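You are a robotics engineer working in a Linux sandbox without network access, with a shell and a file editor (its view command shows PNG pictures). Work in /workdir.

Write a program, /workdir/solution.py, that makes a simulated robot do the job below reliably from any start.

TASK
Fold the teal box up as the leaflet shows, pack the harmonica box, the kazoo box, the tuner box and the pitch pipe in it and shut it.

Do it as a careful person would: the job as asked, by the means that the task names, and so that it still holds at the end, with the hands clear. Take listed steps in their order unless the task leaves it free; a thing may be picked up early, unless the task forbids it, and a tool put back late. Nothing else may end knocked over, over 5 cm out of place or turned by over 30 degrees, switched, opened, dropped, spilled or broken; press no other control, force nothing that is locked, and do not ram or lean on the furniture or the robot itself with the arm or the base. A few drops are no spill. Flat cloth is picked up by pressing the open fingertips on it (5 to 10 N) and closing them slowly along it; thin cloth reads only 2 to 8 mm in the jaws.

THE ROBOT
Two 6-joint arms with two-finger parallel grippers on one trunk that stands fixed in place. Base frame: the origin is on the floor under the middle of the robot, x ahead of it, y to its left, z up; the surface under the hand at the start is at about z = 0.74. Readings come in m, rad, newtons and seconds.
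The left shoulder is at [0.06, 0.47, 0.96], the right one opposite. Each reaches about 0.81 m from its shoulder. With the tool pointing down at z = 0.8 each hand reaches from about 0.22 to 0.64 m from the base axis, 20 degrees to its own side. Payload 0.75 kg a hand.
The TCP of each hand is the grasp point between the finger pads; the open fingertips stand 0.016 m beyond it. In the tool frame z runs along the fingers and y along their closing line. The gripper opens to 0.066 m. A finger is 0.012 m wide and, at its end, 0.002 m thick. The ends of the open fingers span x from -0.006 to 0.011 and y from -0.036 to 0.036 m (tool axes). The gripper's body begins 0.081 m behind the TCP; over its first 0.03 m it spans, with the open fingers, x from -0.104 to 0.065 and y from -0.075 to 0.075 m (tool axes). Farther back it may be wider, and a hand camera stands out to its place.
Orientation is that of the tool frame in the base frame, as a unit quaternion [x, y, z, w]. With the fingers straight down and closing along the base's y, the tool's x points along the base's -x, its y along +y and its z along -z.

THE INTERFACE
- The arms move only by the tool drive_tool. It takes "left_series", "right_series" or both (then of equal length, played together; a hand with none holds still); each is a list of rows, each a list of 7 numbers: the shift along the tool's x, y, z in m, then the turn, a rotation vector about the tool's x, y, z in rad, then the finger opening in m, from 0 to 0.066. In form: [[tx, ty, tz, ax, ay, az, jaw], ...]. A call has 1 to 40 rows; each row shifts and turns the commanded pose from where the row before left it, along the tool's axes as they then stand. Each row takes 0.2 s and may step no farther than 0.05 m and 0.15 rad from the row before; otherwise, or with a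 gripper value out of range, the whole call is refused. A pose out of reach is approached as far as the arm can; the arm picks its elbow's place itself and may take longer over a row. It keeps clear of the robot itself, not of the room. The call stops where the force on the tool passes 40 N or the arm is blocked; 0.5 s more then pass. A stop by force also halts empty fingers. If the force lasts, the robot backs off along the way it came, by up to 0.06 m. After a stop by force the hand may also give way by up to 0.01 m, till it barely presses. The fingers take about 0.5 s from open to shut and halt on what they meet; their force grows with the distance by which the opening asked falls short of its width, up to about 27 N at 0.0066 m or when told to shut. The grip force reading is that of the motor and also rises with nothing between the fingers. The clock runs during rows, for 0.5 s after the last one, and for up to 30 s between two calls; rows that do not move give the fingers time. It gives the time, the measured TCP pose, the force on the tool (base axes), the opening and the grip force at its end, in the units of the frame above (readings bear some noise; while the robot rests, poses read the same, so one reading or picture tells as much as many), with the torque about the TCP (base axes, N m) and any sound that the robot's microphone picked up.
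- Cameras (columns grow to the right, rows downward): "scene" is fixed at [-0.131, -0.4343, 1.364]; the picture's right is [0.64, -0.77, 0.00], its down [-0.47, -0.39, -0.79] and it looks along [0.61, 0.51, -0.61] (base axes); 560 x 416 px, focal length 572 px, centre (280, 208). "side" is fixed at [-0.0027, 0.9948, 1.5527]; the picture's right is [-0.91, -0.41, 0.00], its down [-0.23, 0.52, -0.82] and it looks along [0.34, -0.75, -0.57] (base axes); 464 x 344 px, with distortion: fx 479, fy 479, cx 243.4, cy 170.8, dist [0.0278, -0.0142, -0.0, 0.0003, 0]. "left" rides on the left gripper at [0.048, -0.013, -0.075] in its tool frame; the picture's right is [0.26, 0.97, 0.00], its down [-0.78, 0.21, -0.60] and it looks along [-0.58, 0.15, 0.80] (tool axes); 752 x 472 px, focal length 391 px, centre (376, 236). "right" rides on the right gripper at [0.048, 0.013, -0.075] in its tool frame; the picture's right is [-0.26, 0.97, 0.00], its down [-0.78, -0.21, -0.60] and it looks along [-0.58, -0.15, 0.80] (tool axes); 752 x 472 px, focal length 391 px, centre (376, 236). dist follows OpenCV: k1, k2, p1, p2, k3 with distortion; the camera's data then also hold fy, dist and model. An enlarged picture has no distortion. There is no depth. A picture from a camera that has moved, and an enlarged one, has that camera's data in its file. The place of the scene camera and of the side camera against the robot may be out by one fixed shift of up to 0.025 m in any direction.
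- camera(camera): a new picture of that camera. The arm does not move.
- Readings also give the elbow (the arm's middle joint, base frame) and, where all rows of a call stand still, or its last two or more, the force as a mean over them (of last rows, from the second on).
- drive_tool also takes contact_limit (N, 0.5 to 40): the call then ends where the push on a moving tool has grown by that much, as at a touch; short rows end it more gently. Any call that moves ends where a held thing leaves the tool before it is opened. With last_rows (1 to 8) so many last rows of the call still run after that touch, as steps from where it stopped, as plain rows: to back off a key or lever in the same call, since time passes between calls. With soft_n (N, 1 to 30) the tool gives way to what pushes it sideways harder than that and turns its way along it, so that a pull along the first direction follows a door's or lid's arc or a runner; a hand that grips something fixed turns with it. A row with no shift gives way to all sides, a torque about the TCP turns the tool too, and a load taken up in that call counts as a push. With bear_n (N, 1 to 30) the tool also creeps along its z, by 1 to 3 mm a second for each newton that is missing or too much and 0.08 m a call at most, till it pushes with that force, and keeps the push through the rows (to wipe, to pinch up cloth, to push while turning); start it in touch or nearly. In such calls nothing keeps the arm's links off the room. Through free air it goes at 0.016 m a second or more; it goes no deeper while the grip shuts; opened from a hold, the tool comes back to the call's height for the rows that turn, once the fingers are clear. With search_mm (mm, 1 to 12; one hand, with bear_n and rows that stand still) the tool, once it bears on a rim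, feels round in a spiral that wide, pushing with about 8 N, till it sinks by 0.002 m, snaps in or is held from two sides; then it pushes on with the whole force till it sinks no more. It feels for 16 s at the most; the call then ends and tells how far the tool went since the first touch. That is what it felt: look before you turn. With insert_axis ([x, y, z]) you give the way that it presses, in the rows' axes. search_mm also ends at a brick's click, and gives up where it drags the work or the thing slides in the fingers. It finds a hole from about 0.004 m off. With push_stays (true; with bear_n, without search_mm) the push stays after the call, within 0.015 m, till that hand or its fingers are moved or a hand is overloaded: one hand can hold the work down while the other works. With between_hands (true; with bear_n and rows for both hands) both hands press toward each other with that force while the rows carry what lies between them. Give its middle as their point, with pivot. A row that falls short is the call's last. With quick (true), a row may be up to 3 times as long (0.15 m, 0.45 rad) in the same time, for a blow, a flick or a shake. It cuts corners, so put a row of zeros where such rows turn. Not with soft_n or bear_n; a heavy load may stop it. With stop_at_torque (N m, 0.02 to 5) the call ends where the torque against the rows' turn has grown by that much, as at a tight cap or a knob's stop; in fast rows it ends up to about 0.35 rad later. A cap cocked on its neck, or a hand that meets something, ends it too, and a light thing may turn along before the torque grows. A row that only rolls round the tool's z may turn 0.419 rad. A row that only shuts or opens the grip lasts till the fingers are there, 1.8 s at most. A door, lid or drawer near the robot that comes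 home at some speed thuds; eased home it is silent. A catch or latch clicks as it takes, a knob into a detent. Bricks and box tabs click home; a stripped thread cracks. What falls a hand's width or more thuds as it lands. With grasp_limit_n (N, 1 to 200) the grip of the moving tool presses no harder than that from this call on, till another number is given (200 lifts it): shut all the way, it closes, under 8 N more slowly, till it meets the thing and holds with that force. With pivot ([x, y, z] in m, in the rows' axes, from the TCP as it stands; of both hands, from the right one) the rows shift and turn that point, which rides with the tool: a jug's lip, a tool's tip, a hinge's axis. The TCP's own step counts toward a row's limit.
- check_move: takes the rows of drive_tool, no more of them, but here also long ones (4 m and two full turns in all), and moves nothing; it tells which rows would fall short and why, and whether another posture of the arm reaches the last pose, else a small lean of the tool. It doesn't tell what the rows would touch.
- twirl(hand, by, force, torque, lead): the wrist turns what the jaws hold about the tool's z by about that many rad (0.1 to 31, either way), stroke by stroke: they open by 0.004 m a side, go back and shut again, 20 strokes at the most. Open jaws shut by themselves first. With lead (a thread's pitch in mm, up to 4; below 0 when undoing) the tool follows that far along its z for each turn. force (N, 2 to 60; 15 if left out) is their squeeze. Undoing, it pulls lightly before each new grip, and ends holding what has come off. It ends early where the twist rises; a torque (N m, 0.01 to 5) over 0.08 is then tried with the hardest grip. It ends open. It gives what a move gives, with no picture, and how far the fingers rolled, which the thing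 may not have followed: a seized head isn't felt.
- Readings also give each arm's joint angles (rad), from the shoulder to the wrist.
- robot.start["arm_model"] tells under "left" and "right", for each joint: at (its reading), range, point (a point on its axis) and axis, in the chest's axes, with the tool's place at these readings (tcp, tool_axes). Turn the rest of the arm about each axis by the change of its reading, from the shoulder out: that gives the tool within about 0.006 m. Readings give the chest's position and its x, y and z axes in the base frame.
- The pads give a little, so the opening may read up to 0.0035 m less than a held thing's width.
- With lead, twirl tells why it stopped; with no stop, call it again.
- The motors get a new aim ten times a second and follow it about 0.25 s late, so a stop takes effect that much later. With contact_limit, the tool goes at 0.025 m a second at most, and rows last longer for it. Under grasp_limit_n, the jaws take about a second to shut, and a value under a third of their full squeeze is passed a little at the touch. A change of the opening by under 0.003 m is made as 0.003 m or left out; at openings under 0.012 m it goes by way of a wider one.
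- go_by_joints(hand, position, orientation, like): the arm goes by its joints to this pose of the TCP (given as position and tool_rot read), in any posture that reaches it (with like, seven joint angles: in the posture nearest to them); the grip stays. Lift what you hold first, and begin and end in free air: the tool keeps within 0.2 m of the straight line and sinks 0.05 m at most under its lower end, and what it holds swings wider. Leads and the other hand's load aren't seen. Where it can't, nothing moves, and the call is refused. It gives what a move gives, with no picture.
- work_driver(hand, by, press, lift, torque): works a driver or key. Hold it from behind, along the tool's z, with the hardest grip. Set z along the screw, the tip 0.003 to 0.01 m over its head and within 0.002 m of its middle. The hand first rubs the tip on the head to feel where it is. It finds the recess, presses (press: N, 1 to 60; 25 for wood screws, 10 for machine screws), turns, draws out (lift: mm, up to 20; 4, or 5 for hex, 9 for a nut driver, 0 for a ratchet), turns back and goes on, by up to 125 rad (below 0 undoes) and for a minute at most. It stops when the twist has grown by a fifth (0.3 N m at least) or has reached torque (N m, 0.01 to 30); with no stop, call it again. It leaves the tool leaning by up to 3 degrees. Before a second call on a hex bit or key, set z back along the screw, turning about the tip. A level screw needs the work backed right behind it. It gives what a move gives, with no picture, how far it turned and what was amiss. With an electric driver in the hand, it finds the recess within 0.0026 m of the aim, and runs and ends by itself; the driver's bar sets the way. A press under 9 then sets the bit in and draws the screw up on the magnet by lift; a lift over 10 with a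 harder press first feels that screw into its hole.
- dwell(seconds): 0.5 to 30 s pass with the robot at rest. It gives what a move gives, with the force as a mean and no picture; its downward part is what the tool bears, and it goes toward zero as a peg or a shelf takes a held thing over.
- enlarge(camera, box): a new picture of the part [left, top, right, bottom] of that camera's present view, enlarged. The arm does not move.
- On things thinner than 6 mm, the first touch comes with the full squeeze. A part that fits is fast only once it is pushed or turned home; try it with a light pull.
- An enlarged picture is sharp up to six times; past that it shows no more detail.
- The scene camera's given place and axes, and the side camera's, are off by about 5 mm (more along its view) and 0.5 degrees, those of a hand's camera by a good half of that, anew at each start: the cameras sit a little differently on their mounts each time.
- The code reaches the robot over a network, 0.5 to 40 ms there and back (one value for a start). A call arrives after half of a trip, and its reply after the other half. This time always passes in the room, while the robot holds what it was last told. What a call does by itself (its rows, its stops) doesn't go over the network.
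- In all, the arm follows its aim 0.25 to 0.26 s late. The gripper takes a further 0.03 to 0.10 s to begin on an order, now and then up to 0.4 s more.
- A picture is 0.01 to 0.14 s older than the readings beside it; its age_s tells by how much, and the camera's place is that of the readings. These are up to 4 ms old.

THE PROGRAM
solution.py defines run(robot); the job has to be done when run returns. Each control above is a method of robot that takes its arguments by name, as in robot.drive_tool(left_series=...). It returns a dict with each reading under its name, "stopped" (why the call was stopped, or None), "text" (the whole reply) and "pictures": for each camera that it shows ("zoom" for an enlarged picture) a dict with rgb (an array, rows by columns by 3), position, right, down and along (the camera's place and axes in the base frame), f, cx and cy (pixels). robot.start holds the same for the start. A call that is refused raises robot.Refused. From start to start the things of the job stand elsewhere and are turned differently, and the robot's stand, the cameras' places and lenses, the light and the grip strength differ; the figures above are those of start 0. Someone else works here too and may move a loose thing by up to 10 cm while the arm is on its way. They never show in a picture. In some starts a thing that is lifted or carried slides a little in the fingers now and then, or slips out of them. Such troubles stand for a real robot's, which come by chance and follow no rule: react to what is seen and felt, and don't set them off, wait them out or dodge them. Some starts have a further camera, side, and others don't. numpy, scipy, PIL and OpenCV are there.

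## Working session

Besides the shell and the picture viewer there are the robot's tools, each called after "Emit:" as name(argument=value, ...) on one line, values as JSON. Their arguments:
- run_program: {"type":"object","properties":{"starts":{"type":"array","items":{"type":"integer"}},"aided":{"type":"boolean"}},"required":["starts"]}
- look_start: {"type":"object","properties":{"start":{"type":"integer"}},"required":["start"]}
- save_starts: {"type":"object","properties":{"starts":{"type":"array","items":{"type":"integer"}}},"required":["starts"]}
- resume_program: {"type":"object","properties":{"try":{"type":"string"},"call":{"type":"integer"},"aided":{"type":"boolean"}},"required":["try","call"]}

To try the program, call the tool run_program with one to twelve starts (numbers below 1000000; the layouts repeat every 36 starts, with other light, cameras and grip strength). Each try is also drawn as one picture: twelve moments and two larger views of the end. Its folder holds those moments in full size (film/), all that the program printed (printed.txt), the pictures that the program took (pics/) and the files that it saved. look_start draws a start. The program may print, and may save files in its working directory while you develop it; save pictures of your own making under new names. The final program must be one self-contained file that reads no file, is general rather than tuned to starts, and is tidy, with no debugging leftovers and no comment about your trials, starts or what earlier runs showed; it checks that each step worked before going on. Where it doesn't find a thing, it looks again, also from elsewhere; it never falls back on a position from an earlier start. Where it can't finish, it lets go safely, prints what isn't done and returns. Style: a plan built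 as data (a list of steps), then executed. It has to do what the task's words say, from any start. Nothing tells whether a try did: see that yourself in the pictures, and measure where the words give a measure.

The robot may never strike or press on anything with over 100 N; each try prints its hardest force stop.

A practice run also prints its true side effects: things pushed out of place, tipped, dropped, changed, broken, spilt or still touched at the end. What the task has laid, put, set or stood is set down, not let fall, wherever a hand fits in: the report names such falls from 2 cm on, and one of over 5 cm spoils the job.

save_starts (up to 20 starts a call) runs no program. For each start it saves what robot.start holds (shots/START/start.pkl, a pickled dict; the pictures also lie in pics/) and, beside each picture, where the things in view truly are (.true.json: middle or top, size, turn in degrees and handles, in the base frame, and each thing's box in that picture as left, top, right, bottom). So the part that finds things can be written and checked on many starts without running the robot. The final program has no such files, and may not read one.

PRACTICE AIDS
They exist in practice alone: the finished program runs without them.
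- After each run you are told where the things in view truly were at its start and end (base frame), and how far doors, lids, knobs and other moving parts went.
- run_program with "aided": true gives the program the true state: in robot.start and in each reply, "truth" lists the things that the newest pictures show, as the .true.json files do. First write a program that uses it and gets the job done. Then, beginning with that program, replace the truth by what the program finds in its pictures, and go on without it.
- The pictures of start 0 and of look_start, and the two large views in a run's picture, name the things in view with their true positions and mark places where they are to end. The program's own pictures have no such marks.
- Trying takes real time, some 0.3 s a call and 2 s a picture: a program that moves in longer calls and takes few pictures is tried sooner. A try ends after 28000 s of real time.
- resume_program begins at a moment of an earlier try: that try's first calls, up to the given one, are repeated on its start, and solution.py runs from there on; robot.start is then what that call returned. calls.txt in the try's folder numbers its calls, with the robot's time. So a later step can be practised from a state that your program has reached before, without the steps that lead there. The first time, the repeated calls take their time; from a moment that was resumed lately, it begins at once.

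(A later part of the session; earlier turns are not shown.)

```bash
cd /workdir; sed -n 1,480p job.py
```

```text
PARK = {'left': ([0.30, 0.42, 1.0], DOWN, OPEN), 'right': ([0.31, -0.28, 0.95], DOWN, 0.0)}
SIDE = {-1: 'left ', 1: 'right '}
STILL = (None, None, None, np.zeros(3))


class Failed(Exception):
    pass


def sin(deg):
    return np.sin(np.radians(deg))


def cos(deg):
    return np.cos(np.radians(deg))


def atan2(y, x):
    return np.degrees(np.arctan2(y, x))


def between(keys, n):
    keys = np.array(keys, float)
    return [k0 + u * (k1 - k0) for k0, k1 in zip(keys, keys[1:]) for u in np.arange(1, n + 1) / n]


def rest_after(angle):
    """Where a crease comes to rest that was bent to an angle."""
    return max(0.0, 0.595 * (angle - 14.5))


def tcp(P, R, finger=0, gap=0):
    """The TCP that brings a fingertip (-1, 1, or 0 for their middle) to P."""
    return P - R @ [0.002, finger * gap / 2, 0.016]


class Frame:
    """A place on the table; coordinates in it are in mm, its yaw in degrees."""

    def __init__(self, p, yaw, z=TABLE):
        self.p, self.yaw, self.R = np.array([p[0], p[1], z]), yaw, Rz(yaw)

    def at(self, x, y, z=0):
        return self.p + self.R @ np.array([x, y, z]) / 1000

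    def all(self, points):
        return self.p + np.asarray(points) @ self.R.T / 1000

    def local(self, p):
        return (p - self.p) @ self.R * 1000

    def sub(self, x, y, yaw):
        return Frame(self.at(x, y), self.yaw + yaw, self.p[2])

    def solid(self, width, length, height):
        return np.array([self.at(x * width / 2, y * length / 2, z * height) for x in (-1, 1) for y in (-1, 1) for z in (0, 1)])


class Job(Rig):
    """The robot together with what it has seen."""

    def __init__(self, robot):
        super().__init__(robot)
        self.belief = Belief()
        self.gain = {name: even_gain(picture['rgb']) for name, picture in robot.start['pictures'].items()}
        self.first = {name: self.view_in(robot.start, name) for name in self.gain}
        self.board, self.edge, self.goods, self.cleared = None, None, {}, []

    @property
    def box(self):
        x, y, yaw = self.belief.x[Belief.PLACE]
        return Frame((x, y), np.degrees(yaw))

    def angle(self, crease):
        return np.degrees(self.belief.x[Belief.index(crease)].sum())

    def expect(self, state):
        """Take creases to stand at angles, each given with its spread."""
        for crease, (angle, spread) in state.items():
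            self.belief.expect(crease, np.radians(angle), np.radians(spread))

    def expect_box(self, frame, spread):
        self.belief.reset(Belief.PLACE, [*frame.p[:2], np.radians(frame.yaw)], spread * np.array([1, 1, 7]))

    def gap(self, hand):
        return 1000 * self.last[hand + '_finger_gap']

    def tip(self, hand, finger=0):
        p, R = self.arm[hand].pose()
        return p - tcp(0, R, finger, self.gap(hand) / 1000)

    def view_in(self, reply, camera):
        view = View(reply['pictures'][camera], self.gain[camera])
        if camera in HANDS:
            view.ride(np.array(reply[camera + '_position']), Rot.from_quat(reply[camera + '_tool_rot']).as_matrix(),
                      reply[camera + '_finger_gap'])
            view.joints = np.array(reply[camera + '_joint angles'])[JOINTS]
            self.belief.place_camera(view, self.arm[camera], self.belief.x)
        return view

    def view(self, camera):
        self.note(self.robot.dwell(seconds=0.5))
        return self.view_in({**self.last, **self.note(self.robot.camera(camera=camera))}, camera)

    def fixed_views(self):
        return [self.view(camera) for camera in self.gain if camera not in HANDS]

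    def stir(self, shift=0.003):
        """Allow for what a push may have done to the box and to the panels that stand free."""
        raised = np.abs(self.belief.x[Belief.ANGLES]) > 0.08
        free = [raised[hangs_on(crease)].any() for crease in CREASES]
        self.belief.loosen(Belief.PLACE, shift * np.array([1, 1, 7]))
        self.belief.loosen(Belief.ANGLES, np.where(free, 0.025, 0.003))

    def look(self, hand, *creases):
        """Fit the box to a picture of a hand's camera; tells whether it shows the box and those creases."""
        belief, arm, view = self.belief, self.arm[hand], self.view(hand)
        fit, least = belief.fit(view, arm, belief.x, 30), {crease: 5 * belief.unsure(crease) for crease in creases}
        for crease in creases:
            if not fit.shows(crease, least[crease]):
                turned = np.eye(len(belief.x))[Belief.index(crease)].mean(0)
                start = fit.x if fit.good else belief.x
                others = [belief.fit(view, arm, start + np.radians(by) * turned, 15) for by in (-75, -50, -30, -14, 14, 30, 50)]
                fit = max([fit] + others, key=lambda f: f.merit)
        self.shown = view, fit  #D
        if fit.good:
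            belief.accept(fit)
            for h in HANDS:
                self.arm[h].offset = belief.x[Belief.ARM[h]][:6]
        return fit.good and all(fit.shows(crease, least[crease]) for crease in creases)

    def tell(self, hand, spot, height, *states):
        """Take on that one of several states of the creases which a new picture bears out best."""
        self.gaze(hand, self.box.at(*spot), height)
        view, merits = self.view(hand), []
        for state in states:
            self.expect(state)
            merits.append(self.belief.fit(view, self.arm[hand], self.belief.x, 30).merit)
        log('    tell', merits)  #D
        self.expect(states[np.argmax(merits)])

    def spot_box(self, views, radius, turns):
        """Place the box roughly by its teal area."""
        box = self.box
        shift, yaw, merit = match(views, self.belief.solids(self.belief.x), teal_score, box.at(0, 0, 3), radius,
                                  np.arange(-turns, turns + 1, 4), 0.006)
        log('spot box', shift, yaw, merit)  #D
        if merit > 0.1:
            self.expect_box(Frame(box.p + shift, box.yaw + yaw), 0.02)
        return merit > 0.1

    def can(self, hand, marks, spare=0.008):
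        """Whether a hand reaches all marks with something to spare."""
        arm = self.arm[hand]
        try:
            return all(arm.slack(p - 0.2 * R[:, 2]) > spare and arm.posture(p, R) is not None for p, R, *_ in marks)
        except Unreachable:
            return False

    def heading(self, hand, P):
        d = P - self.arm[hand].shoulder
        return atan2(d[1], d[0])

    def gaze(self, hand, P, height, heading=None, tilt=0):
        """Bring the open fingertips to a height (mm) from which the camera looks at P."""
        seat, axes = self.first[hand].mount
        natural = self.heading(hand, P)
        heading = natural if heading is None else heading
        for lean in range(0, 46, 5):
            R = Rz(natural) @ Ry(-lean) @ Rz(heading - natural) @ Ry(-tilt) @ DOWN
            along, above = R @ axes[:, 2], R @ (seat - [0, 0, 0.016])
            eye = P + along * (TABLE + height / 1000 + above[2] - P[2]) / min(along[2], -0.25)
            mark = eye - R @ seat, R, OPEN
            if self.can(hand, [mark], 0.02):
                return self.go(hand, mark)
        raise Unreachable('no place to look from')

    def go(self, hand, mark):
        if self.travel(hand, mark) and self.travel(hand, mark, 4, contact_limit=20):
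            raise Failed('the %s arm was stopped on its way' % hand)

    def inspect(self, hand, spot, *creases, height=85, heading=None):
        """Look at a spot of the box till the box and those creases are seen, from elsewhere if need be."""
        for more, aside in ((0, 0), (60, 35), (130, -35), (60, 0)):
            P = self.box.at(*spot)
            try:
                self.gaze(hand, P, height + more, aside + (self.heading(hand, P) if heading is None else self.box.yaw + heading))
            except Unreachable as trouble:
                log('    cannot look', repr(trouble)[:200])  #D
                continue
            if self.look(hand, *creases):
                return
            if more > 100:
                self.spot_box([self.view(hand)] + self.fixed_views(), 0.15, 40)
        raise Failed('cannot make out the ' + (' and '.join(creases) or 'box'))

    def bear(self, hand, on, z, push, above=50):
        """Set the fingertips down at about a height and press; on(z, push, pace) gives the marks."""
        self.go(hand, on(z + above))
        self.move(hand, on(z + 8))
        self.settle(hand)
        self.move(hand, on(z, 0, 0.004), on(z, 8))
        z += np.clip(1000 * (self.arm[hand].pose()[0] - self.arm[hand].target()[0])[2], -4, 6)
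        for share in (1, 0.8, 0.6):
            if not self.move(hand, on(z, share * push)):
                self.state('  bears', '%s z %.1f push %.0f F %s' % (hand, z, share * push, np.round(self.last[hand + '_ft_force'])))  #D
                return
        raise Failed('the %s hand cannot press there' % hand)

    def rise(self, hand, by=0.07):
        arm = self.arm[hand]
        if arm.lost:
            arm.goal = arm.q.copy()
        p, R = arm.target()
        wrist = p + by * UP - 0.2 * R[:, 2]
        self.move(hand, STILL, (p + by * UP + max(0, 0.002 - arm.slack(wrist)) * unit(arm.shoulder - wrist),))

    def park(self, *hands):
        for hand in hands:
            self.go(hand, PARK[hand])


# ---- finding things ----

def find_blank(job):
    job.expect_box(Frame((0.44, 0.18), 0), 0.1)
    if not job.spot_box(job.first.values(), 0.25, 76):
        job.park('right', 'left')
        if not job.spot_box([job.view(hand) for hand in HANDS] + job.fixed_views(), 0.35, 76):
            raise Failed('no blank in view')


SURVEY = {'left': [((0, -60), 190, 0, 0), ((40, -110), 140, 50, -10), ((-40, 130), 170, 115, 0), ((-90, -60), 130, -50, -10),
                   ((-60, 100), 130, -110, 0), ((0, -120), 100, 0, 20)],
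          'right': [((0, -90), 190, 0, 10), ((60, -130), 140, -55, 0), ((-60, -130), 140, 55, 0), ((0, -150), 90, 0, 25),
                    ((-60, -140), 130, 100, 0)]}


def calibrate(job, hand):
    """See the blank from several sides, which shows where it lies and where the hand truly is."""
    job.park(*(other for other in HANDS if other != hand))
    seen = 0
    for spot, height, aside, tilt in SURVEY[hand]:
        P = job.box.at(*spot)
        try:
            job.gaze(hand, P, height, job.heading(hand, P) + aside, tilt)
        except Unreachable:
            log('unreachable view', spot)  #D
            continue
        seen += job.look(hand) or (job.spot_box([job.view(hand)], 0.15, 20) and job.look(hand))
    if seen < 3:
        raise Failed('the %s camera does not find the blank' % hand)


def find_board(job):
    def place(views, board, radius, yaws, cell):
        shift, yaw, merit = match(views, [board.solid(300, 130, 8)], board_score, board.at(0, 0, 8), radius, yaws, cell)
        log('board', shift, yaw, merit)  #D
        if merit < 0.1:
            raise Failed('no board in view')
        return Frame(board.p + shift, board.yaw + yaw)
    board = place(list(job.first.values()) + job.fixed_views(), Frame((0.46, -0.14), 0), 0.2, np.arange(-90, 90, 6), 0.006)
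    views = []
    for x in (-70, 70):
        job.gaze('right', board.at(x, 0), 190, tilt=-5)
        views.append(job.view('right'))
    job.board = place(views, board, 0.06, np.arange(-14, 15, 2), 0.003)
    job.park('right')
    job.edge = min(job.board.solid(300, 130, 8)[:, 0].min(), job.box.all(footprint(job))[:, 0].min())
    job.report_board()  #D


# ---- moving the box ----

def prod(job, hand, P, z, push=0, pace=None):
    """The shut fingertips over a point, leaning as much as the reach asks."""
    far = np.linalg.norm((P - job.arm[hand].shoulder)[:2])
    R = Rz(job.heading(hand, P)) @ Ry(-np.degrees(np.arcsin(np.clip((far - 0.57) / 0.2, 0, 0.68)))) @ DOWN
    return tcp(P + UP * z / 1000, R), R, 0, -push * UP, pace


def hold(job, hand, P, push):
    job.bear(hand, lambda *how: prod(job, hand, P, *how), 4, push, 66)


def overlap(job, points, longer=0):
    """How deep (mm) points reach into the board; below 0 it is their distance from it."""
    return (np.array([150 + longer, 65]) - np.abs(job.board.local(points)[:, :2])).min(1).max()


def footprint(job):
    poses = unfold(np.zeros(3), job.belief.x[Belief.ANGLES])[0]
    return 1000 * np.vstack([piece.points[::6] @ poses[piece.panel][0].T + poses[piece.panel][1] for piece in PIECES])


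def best_place(job, wish, wrists, room=(), turns=range(-15, 16, 5), spare=20):
    """The place near a wished one where the box is clear of the rest and the wrists get to their points of it."""
    points = np.vstack([footprint(job), *room])
    near, beyond = min(0.2, job.edge), job.board.p[1] + 0.685
    longer = 22 * (job.angle('lid flap') > 20)

    def cost(F):
        spots = F.all(points)
        tight = max(0, spare - 1000 * min(job.arm[hand].slack(F.at(*point)) for hand, point in wrists))
        outside = max(0, near - spots[:, 0].min()) + max(0, spots[:, 1].max() - beyond)
        return (1000 * np.linalg.norm(F.p - wish.p) + 2.5 * abs(F.yaw - wish.yaw) + 0.25 * tight ** 2
                + 30 * max(0, overlap(job, spots, longer) + 10) + 2000 * outside)
    best = min((Frame(wish.p[:2] + [x, y], wish.yaw + yaw) for x in np.arange(-0.1, 0.025, 0.01)
                if wish.p[0] + x > max(0.325, job.edge + 0.055) or x > 0.015
                for y in np.arange(-0.04, 0.15, 0.005) for yaw in turns), key=cost)
    log('    place', best.p[:2], best.yaw, 'cost %.0f' % cost(best), 'slack', [int(1000 * job.arm[h].slack(best.at(*p))) for h, p in wrists])  #D
    return best


def draw_near(job):
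    """Slide the blank by the least way that brings its near side within easy reach."""
    wrists = [('left', (85, 0, 180))]
    for _ in range(3):
        job.inspect('left', (0, -60), height=130)
        box = job.box
        if job.arm['left'].slack(box.at(*wrists[0][1])) > 0.016:
            return
        goal = best_place(job, box, wrists, turns=[0], spare=42)
        hold(job, 'left', box.p, 12)
        job.move('left', *[prod(job, 'left', P, 4, 12) for P in between([box.p, goal.p + 0.006 * unit(goal.p - box.p + 1e-9)], 11)])
        job.rise('left')
        job.expect_box(goal, 0.012)
    raise Failed('the blank does not slide')


def carry(job, wish, wrists, room=(), leeway=0):
    """Take the box by its near side and set it at the best place near a wished one, unless it is there."""
    def on(F, r, gap, lift=0):
        fork = side_fork(job, -1, F)
        u, z = fork.face(angle, r)
        return fork.mark(0, u + 1.5, z + lift, angle - 90, gap)

    def clear(F):
        ways = [Frame(F.p + [0, y, 0], F.yaw) for y in np.arange(0, 0.04, 0.004)]
        return next((G for G in ways if overlap(job, G.all(points)) < -3), ways[-1])

    def there(way, turned):
        return np.linalg.norm(job.box.p - goal.p) < way and abs(job.box.yaw - goal.yaw) < turned

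    goal, points = best_place(job, Frame(wish[:2], wish[2]), wrists, room), footprint(job)
    if there(leeway, 300 * leeway):
        return
    for attempt in range(5):
        job.inspect('left', (-80, 0, 20), 'left side', height=100, heading=-90)
        box, angle = job.box, job.angle('left side')
        if there(0.006 + 0.002 * attempt, 2.5 + attempt):
            return
        job.go('left', on(box, 75, 36))
        job.move('left', on(box, 55, 36))
        job.settle('left')
        job.move('left', on(box, 24, 36))
        job.move('left', on(box, 24, 0), on(box, 24, 0), grasp_limit_n=200)
        way = [clear(Frame(k[:2], k[2])) for k in between([(*box.p[:2], box.yaw), (*goal.p[:2], goal.yaw)], 8)]
        job.move('left', *[on(F, 24, 0, 3) for F in [box] + way], on(goal, 24, 0), step=0.015)
        job.move('left', on(goal, 24, 36), on(goal, 24, 36), on(goal, 75, 36))
        job.stir()
        job.expect_box(goal, 0.008)
    raise Failed('the box does not stay where it is set')


# A wished place (x, y, yaw), the points of the box that the wrists must get to, and room that the fingers need (mm).
FOR_SIDE = (0.393, 0.195, 0), [('left', (150, 0, 250))], [(0, -190, 0)]
FOR_EARS = (0.375, 0.195, 0), [('left', (112, -112, 285))], [(0, -190, 0)]
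FOR_FRONT = (0.375, 0.195, 0), [('right', (-98, -183, 205)), ('left', (66, -95, 300))], [(-66, -192, 0)]
FOR_LID = (0.43, 0.12, 0), [('right', (-16, -207, 216)), ('left', (135, 70, 300))]
FOR_PACKING = (0.36, 0.09, -20), [('right', point) for point in ((-46, -100, 196), (53, -116, 196), (-46, -96, 265), (-20, -152, 290))]
STILL_THERE = (*FOR_PACKING, (), 0.03)


# ---- creasing ----

TAPER = 0.079


class Fork:
    """The left hand astride a crease. The frame's x points inward, and a lean over 0 tips the wrist that way."""

    def __init__(self, job, frame, flip, length=48.5, need=1):
        self.job, self.F, self.flip, self.length, self.need = job, frame, flip, length, need

    def mark(self, finger, u, z, lean, gap, jaw=None, push=(0, 0), pace=None):
        R = self.F.R @ Ry(lean) @ Rz(-90 * self.flip) @ DOWN
        return (tcp(self.F.at(u, 0, z), R, finger * self.flip, gap / 1000), R, np.clip(gap if jaw is None else jaw, 0, 66) / 1000,
                self.F.R @ [push[0], 0, -push[1]], pace)

    def tip(self, finger):
        return self.F.local(self.job.tip('left', finger * self.flip))[[0, 2]]

    def move(self, *marks, **options):
        return self.job.move('left', *marks, **options)

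    @staticmethod
    def face(angle, r):
        """A point of the panel's outer face."""
        return np.array([-r * cos(angle) - 1.5 * sin(angle), 1.5 + r * sin(angle) - 1.5 * cos(angle)])

    def span(self, u, angle, lean):
        """Opening at which the outer finger touches the panel, the inner one standing at u."""
        d = self.face(angle, np.linspace(0, self.length, 100)) - [[u], [3.5]]
        depth, width = np.array([sin(lean), cos(lean)]) @ d, np.array([-cos(lean), sin(lean)]) @ d
        return (width - TAPER * depth)[depth >= min(0, depth[-1])].max()

    def lean_for(self, u, angle, depth):
        d = self.face(angle, self.length) - [u, 3.5]
        return atan2(d[1], -d[0]) - np.degrees(np.arcsin(min(1, depth / np.hypot(*d))))

    def stand(self, u, lean, press):
        """Set the inner finger down and press; gives the push to ask for from now on."""
        self.job.go('left', self.mark(1, u, 62, lean, 66))
        self.move(self.mark(1, u, 11, lean, 66))
        self.job.settle('left')
        self.move(self.mark(1, u, 3.5, lean, 66, pace=0.004), self.mark(1, u, 3.5, lean, 66, push=(0, press)))
        self.job.touched = self.tip(1)[1] - 3.2  #D
        self.F.p[2] += np.clip(self.tip(1)[1] - 3.2, -4, 4) / 1000
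        self.move(self.mark(1, u, 3.5, lean, 66, push=(0, press)))
        return press + np.clip(press + 6 - self.job.last['left_ft_force'][2], -5, 5)

    def stroke(self, start, goal):
        """Catch the edge on the outer finger and roll about the inner one; gives the angle that should remain."""
        edge = self.face(start, self.length)
        depth, lean0 = max(edge[1] - 3.5, -1), np.interp(start, [2, 12], [-2.3, 0])
        press = self.stand(61 + edge[0], lean0, 17 * self.need)
        u = self.tip(1)[0]
        g = self.span(u, start, lean0)
        jaws = 62.9, g - 3, g - 6.1, g - np.interp(start, [12, 30], [9.2, 6.1])
        self.move(*[self.mark(1, u, 3.5, lean0, max(jaw, g), jaw, (2, press)) for jaw in jaws],
                  grasp_limit_n=self.need * np.interp(start, [3, 12, 30], [10, 7, 6]))
        log('    touch z %.1f press %.0f F %.0f u %.1f gap %.1f of %.1f grip %.0f' % (self.job.touched, press, self.job.last['left_ft_force'][2], self.tip(1)[0] - u, self.job.gap('left'), g, self.job.last['left_grip_force']))  #D
        self.F = self.F.sub(self.tip(-1)[0] - (u - g + 0.7) if start < 25 else self.tip(1)[0] - u, 0, 0)
        u = self.tip(1)[0]
        angles = np.r_[np.arange(start, goal, 2), goal]
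        leans = np.array([self.lean_for(u, a, depth) for a in angles])
        leans -= (leans[0] - lean0) * np.clip(1 - (angles - start) / 30, 0, 1)
        way = np.array([(a, lean, self.span(u, a, lean)) for a, lean in zip(angles, leans)])
        way = way[np.logical_and.accumulate((leans <= 42) & (angles <= leans + 86))]
        cost = np.r_[0, np.cumsum(np.maximum(np.abs(np.diff(way[:, 1])) / 4, np.diff(way[:, 0]) / 6))]
        rows = zip(*[np.interp(np.linspace(0, cost[-1], int(np.ceil(cost[-1])) + 1)[1:], cost, column) for column in way.T])
        self.move(*[self.mark(1, u, 3.5, lean, g, g - np.interp(a, [30, 70, 110], [16, 8, 3]), (2, press + 0.05 * lean), 0.04)
                    for a, lean, g in rows])
        self.job.state('  fold %.0f' % way[-1, 0], 'gap %.1f of %.1f' % (self.job.gap('left'), way[-1, 2]))  #D
        rest, u = rest_after(way[-1, 0]), self.tip(1)[0]
        back = [w for w in way[::-3] if w[0] >= rest - 8]
        self.move(*[self.mark(1, u, 3.5, lean, min(66, g + 2), None, (0, np.interp(a, [rest, rest + 20], [3, 8])))
                    for a, lean, g in back], self.mark(1, u, 11, back[-1][1], min(66, back[-1][2] + 4)))
        self.move((None, None, OPEN), (self.job.arm['left'].target()[0] + 0.05 * UP,))
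        return rest

    def lay(self, start, goal):
        """Take the panel by its edge, bear down on it and lay it over; gives the angle that should remain."""
        r, lean0, rest = self.length - 9, max(-10, start - 86), rest_after(goal)

        def lean(a):
            return np.clip(a - 84, lean0, np.interp(a, [150, 170], [42, 20]))

        def on(a, push, gap=2):
            return self.mark(-1, *self.face(a, r), lean(a), gap, gap if gap > 2 else 0, push)

        def load(a):
            return np.interp(a, [75, 100, 130, 145, 165], [1, 4, 5, 6, 3]), np.interp(a, [70, 95, 125, 145], [5, 14, 15, 20])

        def ease(a):
            return 0, load(a)[1] * np.interp(a, [rest, rest + 25, goal], [0.2, 0.65, 0.8])

        self.job.go('left', self.mark(0, self.face(start, self.length)[0] + 3, self.length + 14, lean0, 36))
        self.move(self.mark(0, *(self.face(start, r) + [1.5, 0]), lean0, 30))
        self.job.settle('left')
        self.move(on(start, (0, 0)), on(start, (0, 0)), grasp_limit_n=200)
        self.move(*[on(a, load(a)) for a in np.linspace(start, 132, 14)])
        self.move(*[on(a, load(a), np.interp(a, [132, 138], [6, 15])) for a in np.linspace(132, goal, 10)])
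        self.job.state('  laid %.0f' % goal)  #D
        self.move(*[on(a, ease(a), 15) for a in np.linspace(goal, 134, 5)], on(132, ease(132)), on(132, ease(132)))
        self.move(*[on(a, ease(a)) for a in np.linspace(132, rest, 12)])
        self.move(self.mark(0, *self.face(rest, r), lean(rest), 36), self.mark(0, 0, self.length + 20, 0, 36))
        return rest
```

```bash
cd /workdir; sed -n 481,850p job.py
```

```text
def side_fork(job, sx, box):
    return Fork(job, box.sub(96.5 * sx, 0, 90 + 90 * sx), -sx)


def crease(job, name, fork_at, stroked, wanted, farthest=125, laid=0):
    """Bend a panel, stroke by stroke and at last by laying it over, till it stays at the wanted angle."""
    before, firmer = -90, 1
    for _ in range(12):
        fork = fork_at(job.box)
        spot = job.box.local(fork.F.at(-10, 0, 15))
        job.inspect('left', spot, name, heading=fork.F.yaw - job.box.yaw - 90 * fork.flip)
        fork, angle = fork_at(job.box), job.angle(name)
        if angle >= wanted:
            return
        if angle < before + 2:
            firmer, stroked = min(firmer + 0.1, 1.45 / fork.need), stroked - 4 * (laid > 0)
        before = angle
        fork.need *= firmer
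        job.expect({name: (angle + 15, 15)})
        if angle < stroked:
            rest = fork.stroke(0, 38) if angle < 3.5 else fork.stroke(angle, farthest)
        else:
            rest, laid, wanted = fork.lay(angle, laid), min(laid + 6, 172), wanted - 1.5
        job.stir()
        job.expect({name: (max(angle, rest - 5), 9)})
        if 'side' in name and rest > 70:
            job.expect({name.replace('side', ear): (-6, 7) for ear in ('front ear', 'back ear')})
    raise Failed('the %s does not stay bent' % name)


def raise_side(job, sx):
    if sx < 0 and job.angle('left side') < 30:
        draw_near(job)
    crease(job, SIDE[sx] + 'side', lambda box: side_fork(job, sx, box), 52, 77, laid=152)


def bend_inner_wall(job):
    crease(job, 'inner wall', lambda box: Fork(job, box.sub(0, -124.6, 90), 1, 53.7), 11, 11, 88)


def fold_wing(job, sx):
    crease(job, SIDE[sx] + 'lid wing', lambda box: Fork(job, box.sub(92.5 * sx, 211, 90 + 90 * sx), -sx, 39.5, 1.25), 50, 86, laid=166)


def fold_flap(job):
    crease(job, 'lid flap', lambda box: Fork(job, box.sub(0, 267.5, -90), -1, 39.8, 1.3), 48, 48, 108)


# ---- the ears and the front ----

def swing_ear(job, sx):
    """Grip a front ear from above and swing it in, while the right hand holds the blank."""
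    name, wall = SIDE[sx] + 'front ear', SIDE[sx] + 'side'

    def on(a, gap, higher=0):
        def axes(tilt, a):
            up, inward = np.array([sx * cos(tilt), 0, sin(tilt)]), np.array([-sx * sin(tilt), 0, cos(tilt)])
            return up, np.array([0, -cos(a), 0]) + sin(a) * inward
        tilt = np.interp(a, [-8, 70], [side, min(side + 3, 86)])
        up, x = axes(np.interp(a, [-8, 70], [87, tilt]), min(a, 145))
        R = box.R @ np.array([sx * x, np.cross(-up, sx * x), -up]).T
        up, out = axes(tilt, a)
        return tcp(box.at(*([sx * 96.5, -73.3, 1.5 + higher] + 29 * up + 35 * out)), R), R, gap / 1000

    for goal in (155, 160, 165, None):
        job.inspect('left', (sx * 85, -85, 25), name, wall, height=100, heading=-60)
        box, start, side = job.box, job.angle(name), job.angle(wall)
        if start > 68:
            return job.park('left')
        if goal is None:
            raise Failed('the %s springs back' % name)
        job.park('left')
        hold(job, 'right', box.at(-sx * 70, -165), 10)
        job.go('left', on(start, 36, 45))
        job.move('left', on(start, 36, 24))
        job.settle('left')
        job.move('left', on(start, 36, -3), on(start, 36), on(start, 0), on(start, 0), on(start, 0, 4), grasp_limit_n=200)
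        job.move('left', *[on(a, 0, 4) for a in np.linspace(start, goal, 24)])
        job.state('  swung', 'gap %.1f' % job.gap('left'))  #D
        rest = rest_after(goal)
        job.move('left', *[on(a, 0, 4) for a in np.linspace(goal, rest, 10)])
        job.move('left', on(rest, 0), on(rest, 26), on(rest, 26), on(rest, 26, 45))
        job.park('left')
        job.rise('right')
        job.park('right')
        job.stir()
        job.expect({name: (rest - 5, 12)})


def front_section(wall, top, inner, r):
    """Outer face of the front wall, the wall top and the inner wall up to r, in the front's section."""
    p, points = np.array([0, 1.5]), []
    for angle, length in ((wall, 48.1), (wall + top, 6.9), (wall + top + inner, r)):
        along, out = np.array([-cos(angle), sin(angle)]), np.array([-sin(angle), -cos(angle)])
        points += [p + 1.5 * out + u * length * along for u in np.linspace(0, 1, 25)]
        p = p + length * along
    return np.array(points)


def push_front_over(job, box, wall, top):
    """The right fingertips take the front up and over while the left hand holds the floor down."""
    F, leaning = box.sub(-66, -76.5, 90), box.R @ Rx(-25) @ Rz(-90) @ DOWN

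    def anchor(z, push=0, pace=None):
        return tcp(box.at(-45, 15, z), leaning), leaning, 0, -push * UP, pace

    def on(u, z, tilt, push=(0, 0), corner=1):
        R = F.R @ Rz(-12) @ Ry(-tilt) @ Rz(180) @ DOWN
        return F.at(u, 0, z) - R @ [0.002 + 0.005 * corner, 0, 0.016], R, 0, F.R @ [push[0], 0, -push[1]]

    def under(wall, top, inner, depth, tilt, inward=0, down=0):
        total = wall + top + inner
        slope, corner = min(180 - total, 73 + tilt), np.sign(180 - tilt - total)
        spot = front_section(wall, top, inner, 46.8)[-1] - (depth + 5 - 5 * corner) * np.array([cos(slope), sin(slope)])
        return on(*spot, tilt, (inward, down), corner)

    def follow(keys):
        for pair in zip(keys, keys[1:]):
            job.move('right', *[under(*key) for key in between(pair, 6)])
            job.state('  up %d,%d' % tuple(pair[1][:2]))  #D

    job.bear('left', anchor, 4, 23, 86)
    if top > 50:
        def upright(a, clear=0):
            spot = front_section(a, 0, 0, 0)[19] - [clear, 0]
            return on(*spot, 35, (4 * (clear == 0), 0))
        job.go('right', on(-70, 60, 35))
        job.move('right', upright(wall - 14, 20))
        job.settle('right')
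        job.move('right', *[upright(a) for a in np.linspace(wall - 14, 89, 12)])
        return
    job.go('right', on(front_section(wall, top, 0, 46.8)[-1, 0] - 14, 70 + wall, 25))
    while True:
        edge = front_section(wall, top, 0, 46.8)[-1]
        depth = min(20, edge[1] - 6)
        job.move('right', on(edge[0] - 14, edge[1] - depth, 25))
        job.settle('right')
        first = (wall, top, 0, depth, 25, 0, 0)
        job.move('right', under(*first))
        if depth > 17:
            break
        follow([first, (wall + 14, top + 19, 9, depth, 28, 2, -2), (42, top + 18, 8, depth, 30, 2, -1), (16, top + 2, 0, depth, 25, 0, 0)])
        wall, top = 15, top + 2
        job.move('right', on(*(front_section(wall, top, 0, 46.8)[-1] - [20, depth]), 25))
    more = next((more for more in range(0, 12, 2) if job.can('right', [under(89, 86, 10, depth, 40 + more)], 0.02)), 12)
    follow([first, (wall + 26, top + 16, 6, depth, 32, 4, -1), (88, top + 16, 6, depth, 45, 4, 0),
            (87, max(55, top + 20), 9, depth, 43 + more / 2, 3, 4), (84, 84, 10, depth, 40 + more, -1, 8)])


def curl_inner_wall(job, box):
    """The left hand takes the front over from the right one, rolls the inner wall down and squeezes it home."""
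    fork = Fork(job, box.sub(66, -76.5, 90), 1)

    def on(wall, top, inner, lean, clear, down, higher=0):
        P = front_section(wall, top, inner, 30)
        d = (P - P[-1]).T
        depth, width = np.array([sin(lean), cos(lean)]) @ d, np.array([-cos(lean), sin(lean)]) @ d
        span = (width - TAPER * depth)[depth >= -1].max()
        return fork.mark(1, P[-1, 0], P[-1, 1] + higher, lean, span + max(clear, 0), span + clear, (0, down))

    def astride(lean, gap, z, jaw, down=0):
        depth = (51 - z) / cos(lean) - gap * sin(lean)
        return fork.mark(1, -1.5 + (gap + TAPER * depth) * cos(lean) - depth * sin(lean), z, lean, gap, jaw, (0, down))

    keys = [(89, 78, 8, -16, 8, 0), (88, 82, 10, -16, 1, 5), (85, 84, 10, -16, 0, 6), (87, 90, 20, -5, 0, 8), (88, 90, 34, 0, -2, 9),
            (90, 90, 52, 9, -4, 7)]
    fork.move(STILL, (box.at(-30, 45, 85),), (box.at(66, 45, 90),), (box.at(66, 20, 100), fork.mark(0, 0, 0, 5, 0)[1], 0.04))
    fork.move(on(*keys[0], 35), on(*keys[0], 14))
    job.settle('left')
    fork.move(on(*keys[0]), *[on(*key) for key in between(keys[:2], 4)], grasp_limit_n=200)
    job.state('  taken', 'gap %.1f' % job.gap('left'))  #D
    job.rise('right', 0.018)
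    job.move('right', (job.arm['right'].target()[0] + box.R @ [-0.02, -0.07, 0.04],))
    job.park('right')
    for attempt in range(3):
        fork.move(*[on(*key) for key in between([keys[1], (85 - 3 * attempt, *keys[2][1:])], 3)])
        job.state('  eased', 'gap %.1f' % job.gap('left'))  #D
        fork.move(*[on(*key) for key in between(keys[2:], 5)])
        job.state('  down', 'z %.1f' % fork.tip(1)[1])  #D
        if fork.tip(1)[1] < 36:
            break
        fork.move(*[on(*key) for key in between(keys[:0:-1], 2)])
    else:
        raise Failed('the inner wall catches on the ears')
    for _ in range(5):
        job.state('  curl', 'gap %.1f' % job.gap('left'))  #D
        gap = job.gap('left')
        if gap < 12:
            break
        fork.move(astride(16, gap + 3, 8, gap + 3), astride(16, gap + 3, 8, gap + 3))
        fork.move(*[astride(16 - 11 * u, max(9, gap - 12 * u), 8 + 4 * u, 0) for u in np.linspace(0, 1, 7)])
    fork.move(astride(5, job.gap('left'), 10, 0), astride(16, job.gap('left'), 8, 0, 6))
    p, R = job.arm['left'].target()
    fork.move((p, R, 0.016, np.zeros(3)), (p, R, 0.03), (p, R, 0.05), (p + 0.07 * UP, fork.mark(0, 0, 0, 0, 0)[1]))


def front_state(wall, inner, sides, ears):
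    return {'front wall': wall, 'inner wall': inner, 'left side': sides, 'right side': sides, 'left front ear': ears, 'right front ear': ears}


FRONT_SHUT = front_state((90, 2), (179, 3), (89, 2), (90, 1))
FRONT_AJAR = [front_state((wall, 12), (inner, 15), (80, 5), (79, 6)) for wall, inner in ((20, 20), (45, 45), (45, 85))]


def close_front(job):
    job.inspect('left', (0, -115, 20), 'front wall', 'inner wall', height=110, heading=0)
    box, wall, top = job.box, job.angle('front wall'), job.angle('inner wall')
    if wall > 82 and top > 168:
        return
    job.expect(FRONT_AJAR[1])
    push_front_over(job, box, wall, top)
    curl_inner_wall(job, box)
    job.stir()
    job.tell('left', (0, -80, 30), 130, FRONT_SHUT, *FRONT_AJAR)
    job.inspect('left', (0, -75, 30), 'front wall', height=110, heading=0)
    if job.angle('front wall') < 82 or job.angle('inner wall') < 168:
        raise Failed('the inner wall is not in its slots')


def seat_tabs(job):
    """Press the wall top flat, which drives the tabs home."""
    box = job.box
    R = box.R @ Rz(-90) @ DOWN

    for x in (53, -53):
        job.bear('left', lambda z, push=0, pace=None: (tcp(box.at(x, -72.5, z), R), R, 0, -push * UP, pace), 52, 29, 30)
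        job.rise('left', 0.03)
    job.stir(0.001)
    job.inspect('left', (0, -75, 30), 'front wall', height=110, heading=0)
    if job.angle('front wall') < 82:
        raise Failed('the front wall has sprung open')


def pin(job, box, x):
    """The right fingertips hold the box down by its wall top."""
    R = box.R @ Rz(75) @ Ry(-40) @ DOWN

    def on(z, push=0, pace=None):
        return box.at(x, -73, z) - R @ [0.007, 0, 0.016], R, 0, -push * UP, pace
    job.bear('right', on, 51, 17, 40)


def unpin(job):
    job.rise('right', 0.06)
    job.park('right')


def sweep_ear(job, sx):
    """Push a back ear round with the shut fingertips."""
    name = SIDE[sx] + 'back ear'

    def on(a, z=33, clear=0):
        along, out = np.array([-sx * sin(a), cos(a)]), np.array([sx * cos(a), sin(a)])
        R = box.R @ DOWN
        return tcp(box.at(*(np.array([96.5 * sx, 73.3]) + 38 * along + (12 + clear) * out), z), R), R, 0

    for goal in (166, 170, 174, None):
        job.inspect('left', (sx * 85, 80, 25), name, height=100, heading=-60)
        box, start = job.box, job.angle(name)
        if start > 81:
            return
        if goal is None:
            raise Failed('the %s springs back' % name)
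        pin(job, box, 20)
        job.go('left', on(start, 85, 7))
        job.move('left', on(start, 56, 7))
        job.settle('left')
        job.move('left', on(start, 33, 7), *[on(a) for a in np.linspace(start, goal, 2 + int((goal - start) / 9))])
        job.state('  swept')  #D
        job.move('left', *[on(a) for a in np.linspace(goal, 82, 8)], on(82, 85))
        unpin(job)
        job.stir()
        job.expect({name: (86, 10)})


# ---- the back and the lid ----

def back_section(wall, lid, flap, r, off=1.5):
    """A point r along the flap, off from its middle toward its outer face, in the box's y and z."""
    def along(a):
        return np.array([cos(a), sin(a)])
    return [76.5, 1.5] + 48 * along(wall) + 143 * along(wall + lid) + r * along(wall + lid + flap) + off * along(wall + lid + flap - 90)


def raise_back(job):
    """Lift the lid by its flap, then get the fingertips under it and push the back wall upright."""
    job.inspect('left', (0, 250, 20), 'lid flap', height=110, heading=0)
    box, flap = job.box, job.angle('lid flap')
    fork, R = Fork(job, box.sub(0, 0, -90), -1), box.R @ Rx(-50) @ Rz(-90) @ DOWN

    def on(wall, lid, bent, gap, r=20):
        y, z = back_section(wall, lid, bent, r, 0)
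        return fork.mark(0, -y, z, wall + lid + bent - 90, gap)

    def under(wall, radius, push=0):
        P = box.at(10, 76.5 + radius * cos(wall), 1.5 + radius * sin(wall))
        return P - R @ [-0.005, 0, 0.016], R, 0, box.R @ [0, -push * sin(wall), push * cos(wall)]

    pin(job, box, 10)
    y, held = back_section(0, 0, flap, 22, 0)[0], max(flap, 58)
    job.go('left', fork.mark(0, -y, 90, -25, 50))
    fork.move(fork.mark(0, -y, 55, -25, 50))
    job.settle('left')
    fork.move(fork.mark(0, 3 - y, 22, -25, 50))
    fork.move(on(0, 0, held, 0), on(0, 0, held, 0), grasp_limit_n=200)
    keys = [(0, 0, held), (22, 8, flap), (62, 6, flap - 10), (24, 0, flap)]
    fork.move(*[on(*key, 0) for key in between(keys[:3], 6)], holding=True)
    job.state('  lifted', 'gap %.1f' % job.gap('left'))  #D
    fork.move(*[on(*key, 0) for key in between(keys[2:], 6)], on(24, 0, flap, 45), on(24, 0, flap, 45), on(24, 0, flap, 45, 70))
    job.state('  lowered')  #D
    job.go('left', under(32, 270))
    job.move('left', under(12, 215), under(12, 170))
    job.move('left', *[under(*key) for key in between([(12, 170, 0), (50, 170, 2), (96, 168, 2)], 6)])
    job.state('  upright')  #D
    job.move('left', *[under(*key) for key in between([(96, 168, 2), (30, 170, 0)], 8)], under(30, 240))
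    job.park('left')
    unpin(job)
    job.stir()
    job.expect({'back wall': (33, 8), 'lid': (1, 4)})
    job.inspect('right', (0, 60, 30), 'back wall', height=130)
    if job.angle('back wall') < 15:
        raise Failed('the back wall has not risen')


def lid_state(wall, lid, flap):
    return {'back wall': wall, 'lid': lid, 'lid flap': flap}


LID_SHUT = lid_state((88, 3), (92, 4), (87, 3))
LID_AJAR = [lid_state((wall, 10), (lid, 12), (flap, 10)) for wall, lid, flap in ((45, 10, 55), (45, 40, 62), (70, 50, 62), (85, 75, 90))]


def shut_lid(job):
    """The left hand brings the lid over; the right one bends the flap in and presses the lid home."""
    job.inspect('right', (0, 60, 30), 'back wall', 'lid', height=130)
    job.park('right')
    box, wall, lid, flap, x = job.box, job.angle('back wall') - 8, job.angle('lid'), job.angle('lid flap'), -20
    R, across = box.R @ Rx(40) @ DOWN, np.array([cos(40), sin(40)])

    def left(P, push=(0, 0, 0), pace=None, tilt=40, jaw=0.06):
        Q = box.R @ Rx(-tilt) @ Rz(90) @ DOWN
        return tcp(box.at(*P), Q), Q, jaw, box.R @ push, pace

    def on_lid(wall, lid, clear=0):
        a = wall + lid
        tilt = np.interp(a, [100, 140], [55, 48])
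        spot = back_section(wall, lid, 0, -28, 1.5 + 5 * abs(cos(a - tilt)) + clear)
        return left((38, *spot), 2 * np.array([0, -sin(a), cos(a)]), None, tilt, 0)

    def right(middle, push=(0, 0)):
        return tcp(box.at(x, *middle), R), R, 0.031, box.R @ [0, *push]

    def astride(lid, bent, inward=0, down=0, clear=0):
        return right(back_section(90, lid, bent, 19) + 16.5 * across + clear * np.array([-sin(40), cos(40)]), (inward, -down))

    def tuck(keys, more=0):
        job.both(*zip(*[(left((x, 82 - more, 42), (0, -key[2], 0)), astride(*key)) for key in between(keys, 4)]))
        job.state('  tuck', 'left %.1f miss %s' % (box.local(job.tip('left'))[1], (1000 * box.R.T @ (job.arm['right'].target()[0] - job.arm['right'].pose()[0])).round(1)))  #D
        return 1000 * (job.arm['right'].pose()[0] - job.arm['right'].target()[0])[2]

    def pressing(y, z, gap, down):
        Q = box.R @ Rx(22) @ DOWN
        return tcp(box.at(x, y, z), Q, 1, gap / 1000), Q, gap / 1000, -down * UP, 0.005

    def bring_over():
        pin(job, box, 20)
        start = on_lid(wall, lid)
        job.go('left', (start[0] + box.R @ [0, 0.05, 0.09], *start[1:3]))
        job.move('left', (start[0] + box.R @ [0, 0.03, 0],), start)
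```

```bash
cd /workdir; sed -n 851,1142p job.py
```

```text
        keys = [(wall, lid), (max(wall, 60), lid + 4), (90, min(lid + 10, 53)), (90, 53)]
        job.move('left', *[on_lid(*key) for key in between(keys, 5)])
        job.state('  over')  #D
        job.move('right', STILL, (job.arm['right'].target()[0] + box.R @ [0, -0.04, 0.025],), right((-130, 130)), astride(54, flap, clear=18))
        job.settle('right')
        job.move('right', astride(54, flap), astride(55, flap + 8, 0, 1), astride(56, flap + 16, 1, 2))
        job.state('  both')  #D
        job.move('left', on_lid(90, 54, 20), left((35, 70, 140)), left((20, 110, 80)), left((x, 100, 42)))

    def tuck_flap():
        tuck([(56, flap + 16, 1, 2), (60, 92, 4, 3), (66, 118, 6, 3)])
        more = np.clip(box.local(job.tip('left'))[1] - 83, 0, 8)
        for _ in range(3):
            if tuck([(66, 118, 6, 3), (76, 114, 6, 3), (81, 104, 5, 3)], more) < 5:
                break
            more += 3
            tuck([(78, 110, 5, 3), (66, 118, 6, 2)], more)
        job.both([left((x, 82, 42))], [pressing(-37, 75, 31, 2), pressing(-38, 75, 46, 2), *[pressing(-39, 75, 62, 2)] * 2])
        job.state('  opened')  #D

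    tucked = wall + lid > 152
    if tucked:
        job.go('left', left((x, 110, 110)))
        job.move('left', left((x, 100, 42)))
    else:
        job.expect(LID_AJAR[1])
        bring_over()
    job.settle('left')
    job.move('left', left((x, 82, 42), pace=0.006))
    job.state('  behind')  #D
    if tucked:
        job.go('right', pressing(-39, 100, 62, 0))
    else:
        tuck_flap()
    job.both([left((x, 82, 42), pace=0.001), left((x, 79, 42), (0, -2, 0), 0.001)], [pressing(-42, 51, 62, 8)])
    job.state('  pressed', 'tip %s' % box.local(job.tip('right', 1)).round(1))  #D
    job.move('left', left((x, 100, 42)), left((0, 110, 100)))
    job.rise('right', 0.06)
    job.park('left', 'right')
    job.stir()
    job.expect({'left lid wing': (91, 3), 'right lid wing': (91, 3)})
    job.tell('left', (0, 20, 50), 200, LID_SHUT, *LID_AJAR)
    job.park('left')
    job.inspect('right', (0, 0, 30), 'lid', height=180)
    job.park('right')
    if job.angle('back wall') + job.angle('lid') < 175:
        raise Failed('the lid stands open')


# ---- the goods ----

# Width, length and height (mm), the colour to go by, the place in the box, how far the hand may lean there,
# and how far before its middle the thing is gripped.
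GOODS = {'harmonica box': ((34, 108, 23), hue_score(0, 18), (53, 3), 33, 7),
         'kazoo box': ((30, 100, 22), hue_score(57, 14), (7, 3), 33, 7),
         'tuner box': ((44, 62, 22), hue_score(220, 22), (-46, 30), 33, 17),
         'pitch pipe': ((48, 48, 19), metal_score, (-46, -31), 18, 0)}


def in_box(job, p):
    return (np.abs(job.box.local(p)[:2]) < [96, 76]).all()


def resting_at(job, p, yaw):
    """The frame of a thing that lies at p: on the board, in the box or on the table."""
    return Frame(p, yaw, TABLE + (0.003 if in_box(job, p) else 0.008 * (overlap(job, p[None]) > -5)))


def spot_good(job, name, views, near, radius, turns, cell):
    """Where a thing is in the views, or None."""
    size, score = GOODS[name][:2]
    solid, yaws = near.solid(*size), np.arange(-turns, turns + 1, 1500 * cell)
    if size[0] == size[1]:
        solid, yaws = near.all([(24 * cos(a), 24 * sin(a), size[2]) for a in range(0, 360, 15)]), [0]
    for view in views:
        for ground in (job.board.solid(300, 130, 8), job.box.solid(190, 150, 45)):
            view.paint(view.coloured_ground, ground, 1)
    shift, yaw, merit = match(views, [solid], score, near.at(0, 0, size[2]), radius, yaws, cell)
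    found = resting_at(job, near.p + shift, near.yaw + yaw)
    job.report_good(name, found, merit, cell)  #D
    return found if merit > 0.3 else None


def find_good(job, name):
    """Look over the board and round about it, then closely at the thing."""
    size = GOODS[name][0]
    for wide in (0, 1, 2):
        if wide or not job.goods.get(name):
            spots = [job.board.at(x, y) for x in (-90, 90) for y in ((-90, 90) if wide else (0,))] + [job.box.p] * (wide > 0)
            views = []
            for P in spots:
                job.gaze('right', P, 190 + 30 * wide, job.heading('right', P) + 50 * (wide > 1), -5)
                views.append(job.view('right'))
            middle = resting_at(job, job.board.p + (job.box.p - job.board.p) * 0.3 * (wide > 0), 0)
            found = [spot_good(job, name, some, middle, 0.2 + 0.07 * wide, 90, 0.004) for some in [views] + [[view] for view in views]]
            job.goods[name] = next((F for F in found if F), None)
        for _ in range(3):
            near = job.goods[name]
            if near is None:
                break
            heading = job.heading('right', near.p)
            near = Frame(near.p, heading - 90 if size[0] == size[1] else (near.yaw - heading + 160) % 180 - 160 + heading, near.p[2])
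            job.gaze('right', near.at(0, 0, size[2]), 105, near.yaw + 90, -10)
            view = job.view('right')
            found = spot_good(job, name, [view], near, 0.12, 90, 0.004)
            job.goods[name] = found = found and spot_good(job, name, [view], found, 0.012, 9, 0.001)
            if found and np.linalg.norm(found.p - near.p) < 0.02 and abs(found.yaw - near.yaw) < 20:
                return found
    raise Failed('cannot find the ' + name)


def astride_good(F, tilt, z=0, gap=0, pace=None):
    R = F.R @ Rx(tilt) @ Rz(90) @ DOWN
    return tcp(F.at(0, 0, 8 + z), R), R, min(66, gap) / 1000, None, pace


def over_wall(F):
    return 62 - 1000 * (F.p[2] - TABLE)


def least_tilt(job, F, spare=0.018):
    return next((tilt for tilt in range(0, 46, 3)
                 if job.can('right', [astride_good(F, tilt, z) for z in (0, over_wall(F))], spare)), 90)


def grip_for(job, here):
    """The most upright grip that reaches a thing, turned against it if need be; gives its frame and tilt."""
    toward = np.sign(job.heading('right', here.p) - 90 - here.yaw)
    for spare in (0.018, 0.01, 0.003):
        for skew, most in ((0, 30), (10, 33), (20, 45), (27, 45)):
            grip = here.sub(0, 0, toward * skew)
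            tilt = least_tilt(job, grip, spare)
            if tilt <= most:
                return grip, tilt
    raise Failed('it is out of reach')


def take(job, size, grip, tilt):
    """Grip a thing and lift it; tells whether it is held."""
    wide = size[0] + (14 if in_box(job, grip.p) else 26)
    job.go('right', astride_good(grip, tilt, over_wall(grip), wide))
    job.move('right', astride_good(grip, tilt, 25, wide))
    job.settle('right')
    job.move('right', astride_good(grip, tilt, 0, wide, 0.012))
    if grip.local(job.tip('right'))[2] < size[2] - 5:
        job.move('right', *[astride_good(grip, tilt)] * 2, grasp_limit_n=200)
        job.state('  gripped', 'tilt %d gap %.1f grip %.0f' % (tilt, job.gap('right'), job.last['right_grip_force']))  #D
        if 15 < job.gap('right') < size[0] + 6:
            job.move('right', astride_good(grip, tilt, over_wall(grip)), holding=True)
            return job.gap('right') > 15
    job.move('right', astride_good(grip, tilt, 4, wide), astride_good(grip, tilt, over_wall(grip), wide))
    return False


def set_down(job, there, tilt):
    """Lower what is held and let go of it, unless it is lost on the way."""
    job.move('right', astride_good(there, tilt, 28), holding=True)
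    job.settle('right')
    job.move('right', astride_good(there, tilt, 5, 0, 0.012), astride_good(there, tilt, 0, 0, 0.003), holding=True)
    loose = job.gap('right') + 7
    job.move('right', *[astride_good(there, tilt, 0, loose)] * 2, astride_good(there, tilt, 25, loose, 0.012),
             astride_good(there, tilt, over_wall(there) + 10, loose))


def place_in_box(job, name):
    there = job.box.sub(*GOODS[name][2], 0)
    return Frame(there.p, there.yaw, TABLE + 0.003)


def lies_right(job, name, found):
    size, there = GOODS[name][0], place_in_box(job, name)
    off, turned = np.abs(there.local(found.p)), abs((found.yaw - there.yaw + 90) % 180 - 90) * (size[0] != size[1])
    return off[0] + size[1] / 2 * sin(turned) < 13 and off[1] < 10


def stays_put(job):
    """Whether the left camera, posted behind the lid, still finds the box where it was."""
    before = job.box
    job.stir(0.002)
    return job.look('left') and np.linalg.norm(job.box.p - before.p) < 0.02


def pack(job, name):
    """Bring a thing to its place in the box; one that lies far away is first set down where another one lay."""
    size, _, _, steepest, before = GOODS[name]
    job.inspect('left', (0, 80, 30), height=220, heading=-90)
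    for attempt in range(6):
        here = find_good(job, name)
        if lies_right(job, name, here) or (attempt > 2 and in_box(job, here.p)):
            return
        grip, tilt = grip_for(job, here.sub(0, -before, 0))
        there = place_in_box(job, name).sub(0, -before, 0)
        needed = min(least_tilt(job, there), max(steepest, least_tilt(job, there, 0.004)))
        if needed > steepest + 9:
            raise Failed('the box is out of reach')
        stages = [F for F in job.cleared if least_tilt(job, F) < tilt - 6]
        direct = tilt <= steepest + 6 or attempt > 1 or not stages
        if not direct:
            there = min(stages, key=lambda F: least_tilt(job, F)).sub(0, -before, 0)
        if not take(job, size, grip, max(tilt, needed - 4) if direct else tilt):
            continue
        tilt = max(needed, min(tilt, steepest)) if direct else tilt
        job.travel('right', astride_good(there, tilt, over_wall(there)), holding=True)
        if job.gap('right') < 15:
            job.goods[name] = resting_at(job, job.tip('right'), here.yaw)
            continue
        if direct and not stays_put(job):
            job.go('right', astride_good(grip, tilt, over_wall(grip)))
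            set_down(job, grip, tilt)
            raise Failed('the box is not where it was')
        set_down(job, there, tilt)
        job.goods[name] = there.sub(0, before, 0)
        if direct and not in_box(job, here.p):
            job.cleared.append(here)
    raise Failed('the %s does not get into the box' % name)


def check_goods(job):
    job.inspect('right', (0, 0, 20), height=130)
    view = job.view('right')
    for name in GOODS:
        found = spot_good(job, name, [view], place_in_box(job, name), 0.06, 90, 0.003)
        if not (found and in_box(job, found.p)):
            pack(job, name)
    job.park('left')


# What is done, where the box has to stand for it, and how.
PLAN = [
    ('find the blank', None, find_blank),
    ('sight the left hand', None, calibrate, 'left'),
    ('sight the right hand', None, calibrate, 'right'),
    ('find the board', None, find_board),
    ('raise the left side', None, raise_side, -1),
    ('raise the right side', FOR_SIDE, raise_side, 1),
    ('turn the left front ear in', FOR_EARS, swing_ear, -1),
    ('turn the right front ear in', FOR_EARS, swing_ear, 1),
    ('bend the inner wall', None, bend_inner_wall),
    ('raise the front wall and roll the inner wall over', FOR_FRONT, close_front),
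    ('press the tabs home', None, seat_tabs),
    ('turn the left back ear in', FOR_LID, sweep_ear, -1),
    ('turn the right back ear in', None, sweep_ear, 1),
    ('fold the left wing', None, fold_wing, -1),
    ('fold the right wing', None, fold_wing, 1),
    ('fold the flap', None, fold_flap),
    ('raise the back wall', FOR_PACKING, raise_back),
    *[('pack the ' + name, STILL_THERE, pack, name) for name in GOODS],
    ('see that all is packed', STILL_THERE, check_goods),
    ('shut the lid', STILL_THERE, shut_lid)]
TRIES = 4


def let_go(job):
    """Open the hands a little, lift them clear and park them."""
    for hand in HANDS:
        try:
            if np.linalg.norm(job.arm[hand].pose()[0] - PARK[hand][0]) > 0.03:
                job.sync(hand)
                job.move(hand, *[(None, None, min(OPEN, job.gap(hand) / 1000 + 0.016))] * 2)
                job.rise(hand, max(0.01, TABLE + 0.15 - job.tip(hand)[2]))
                job.park(hand)
        except (Failed, Unreachable, job.robot.Refused) as trouble:
            print('The %s hand cannot go to its parking place: %s' % (hand, trouble))


def carry_out(job, place, step, *args):
    """Do one step; when it fails, clear the hands, find the box anew and try again."""
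    for attempt in range(TRIES):
        try:
            if attempt and job.board:
                job.stir(0.008)
                job.inspect('left', (0, -20, 20), height=170)
                job.park('left')
            if place:
                carry(job, *place)
            return step(job, *args)
        except (Failed, Unreachable, job.robot.Refused) as trouble:
            job.trouble(trouble)  #D
            let_go(job)
            if attempt == TRIES - 1:
                raise Failed(trouble)


def run(robot):
    job = Job(robot)
    for k, (what, place, step, *args) in enumerate(PLAN):
        try:
            carry_out(job, place, step, *args)
        except Failed as trouble:
            print('Could not %s: %s. Not done: %s.' % (what, trouble, '; '.join(entry[0] for entry in PLAN[k:])))
            return
    print('The box is folded, packed and shut.')
```

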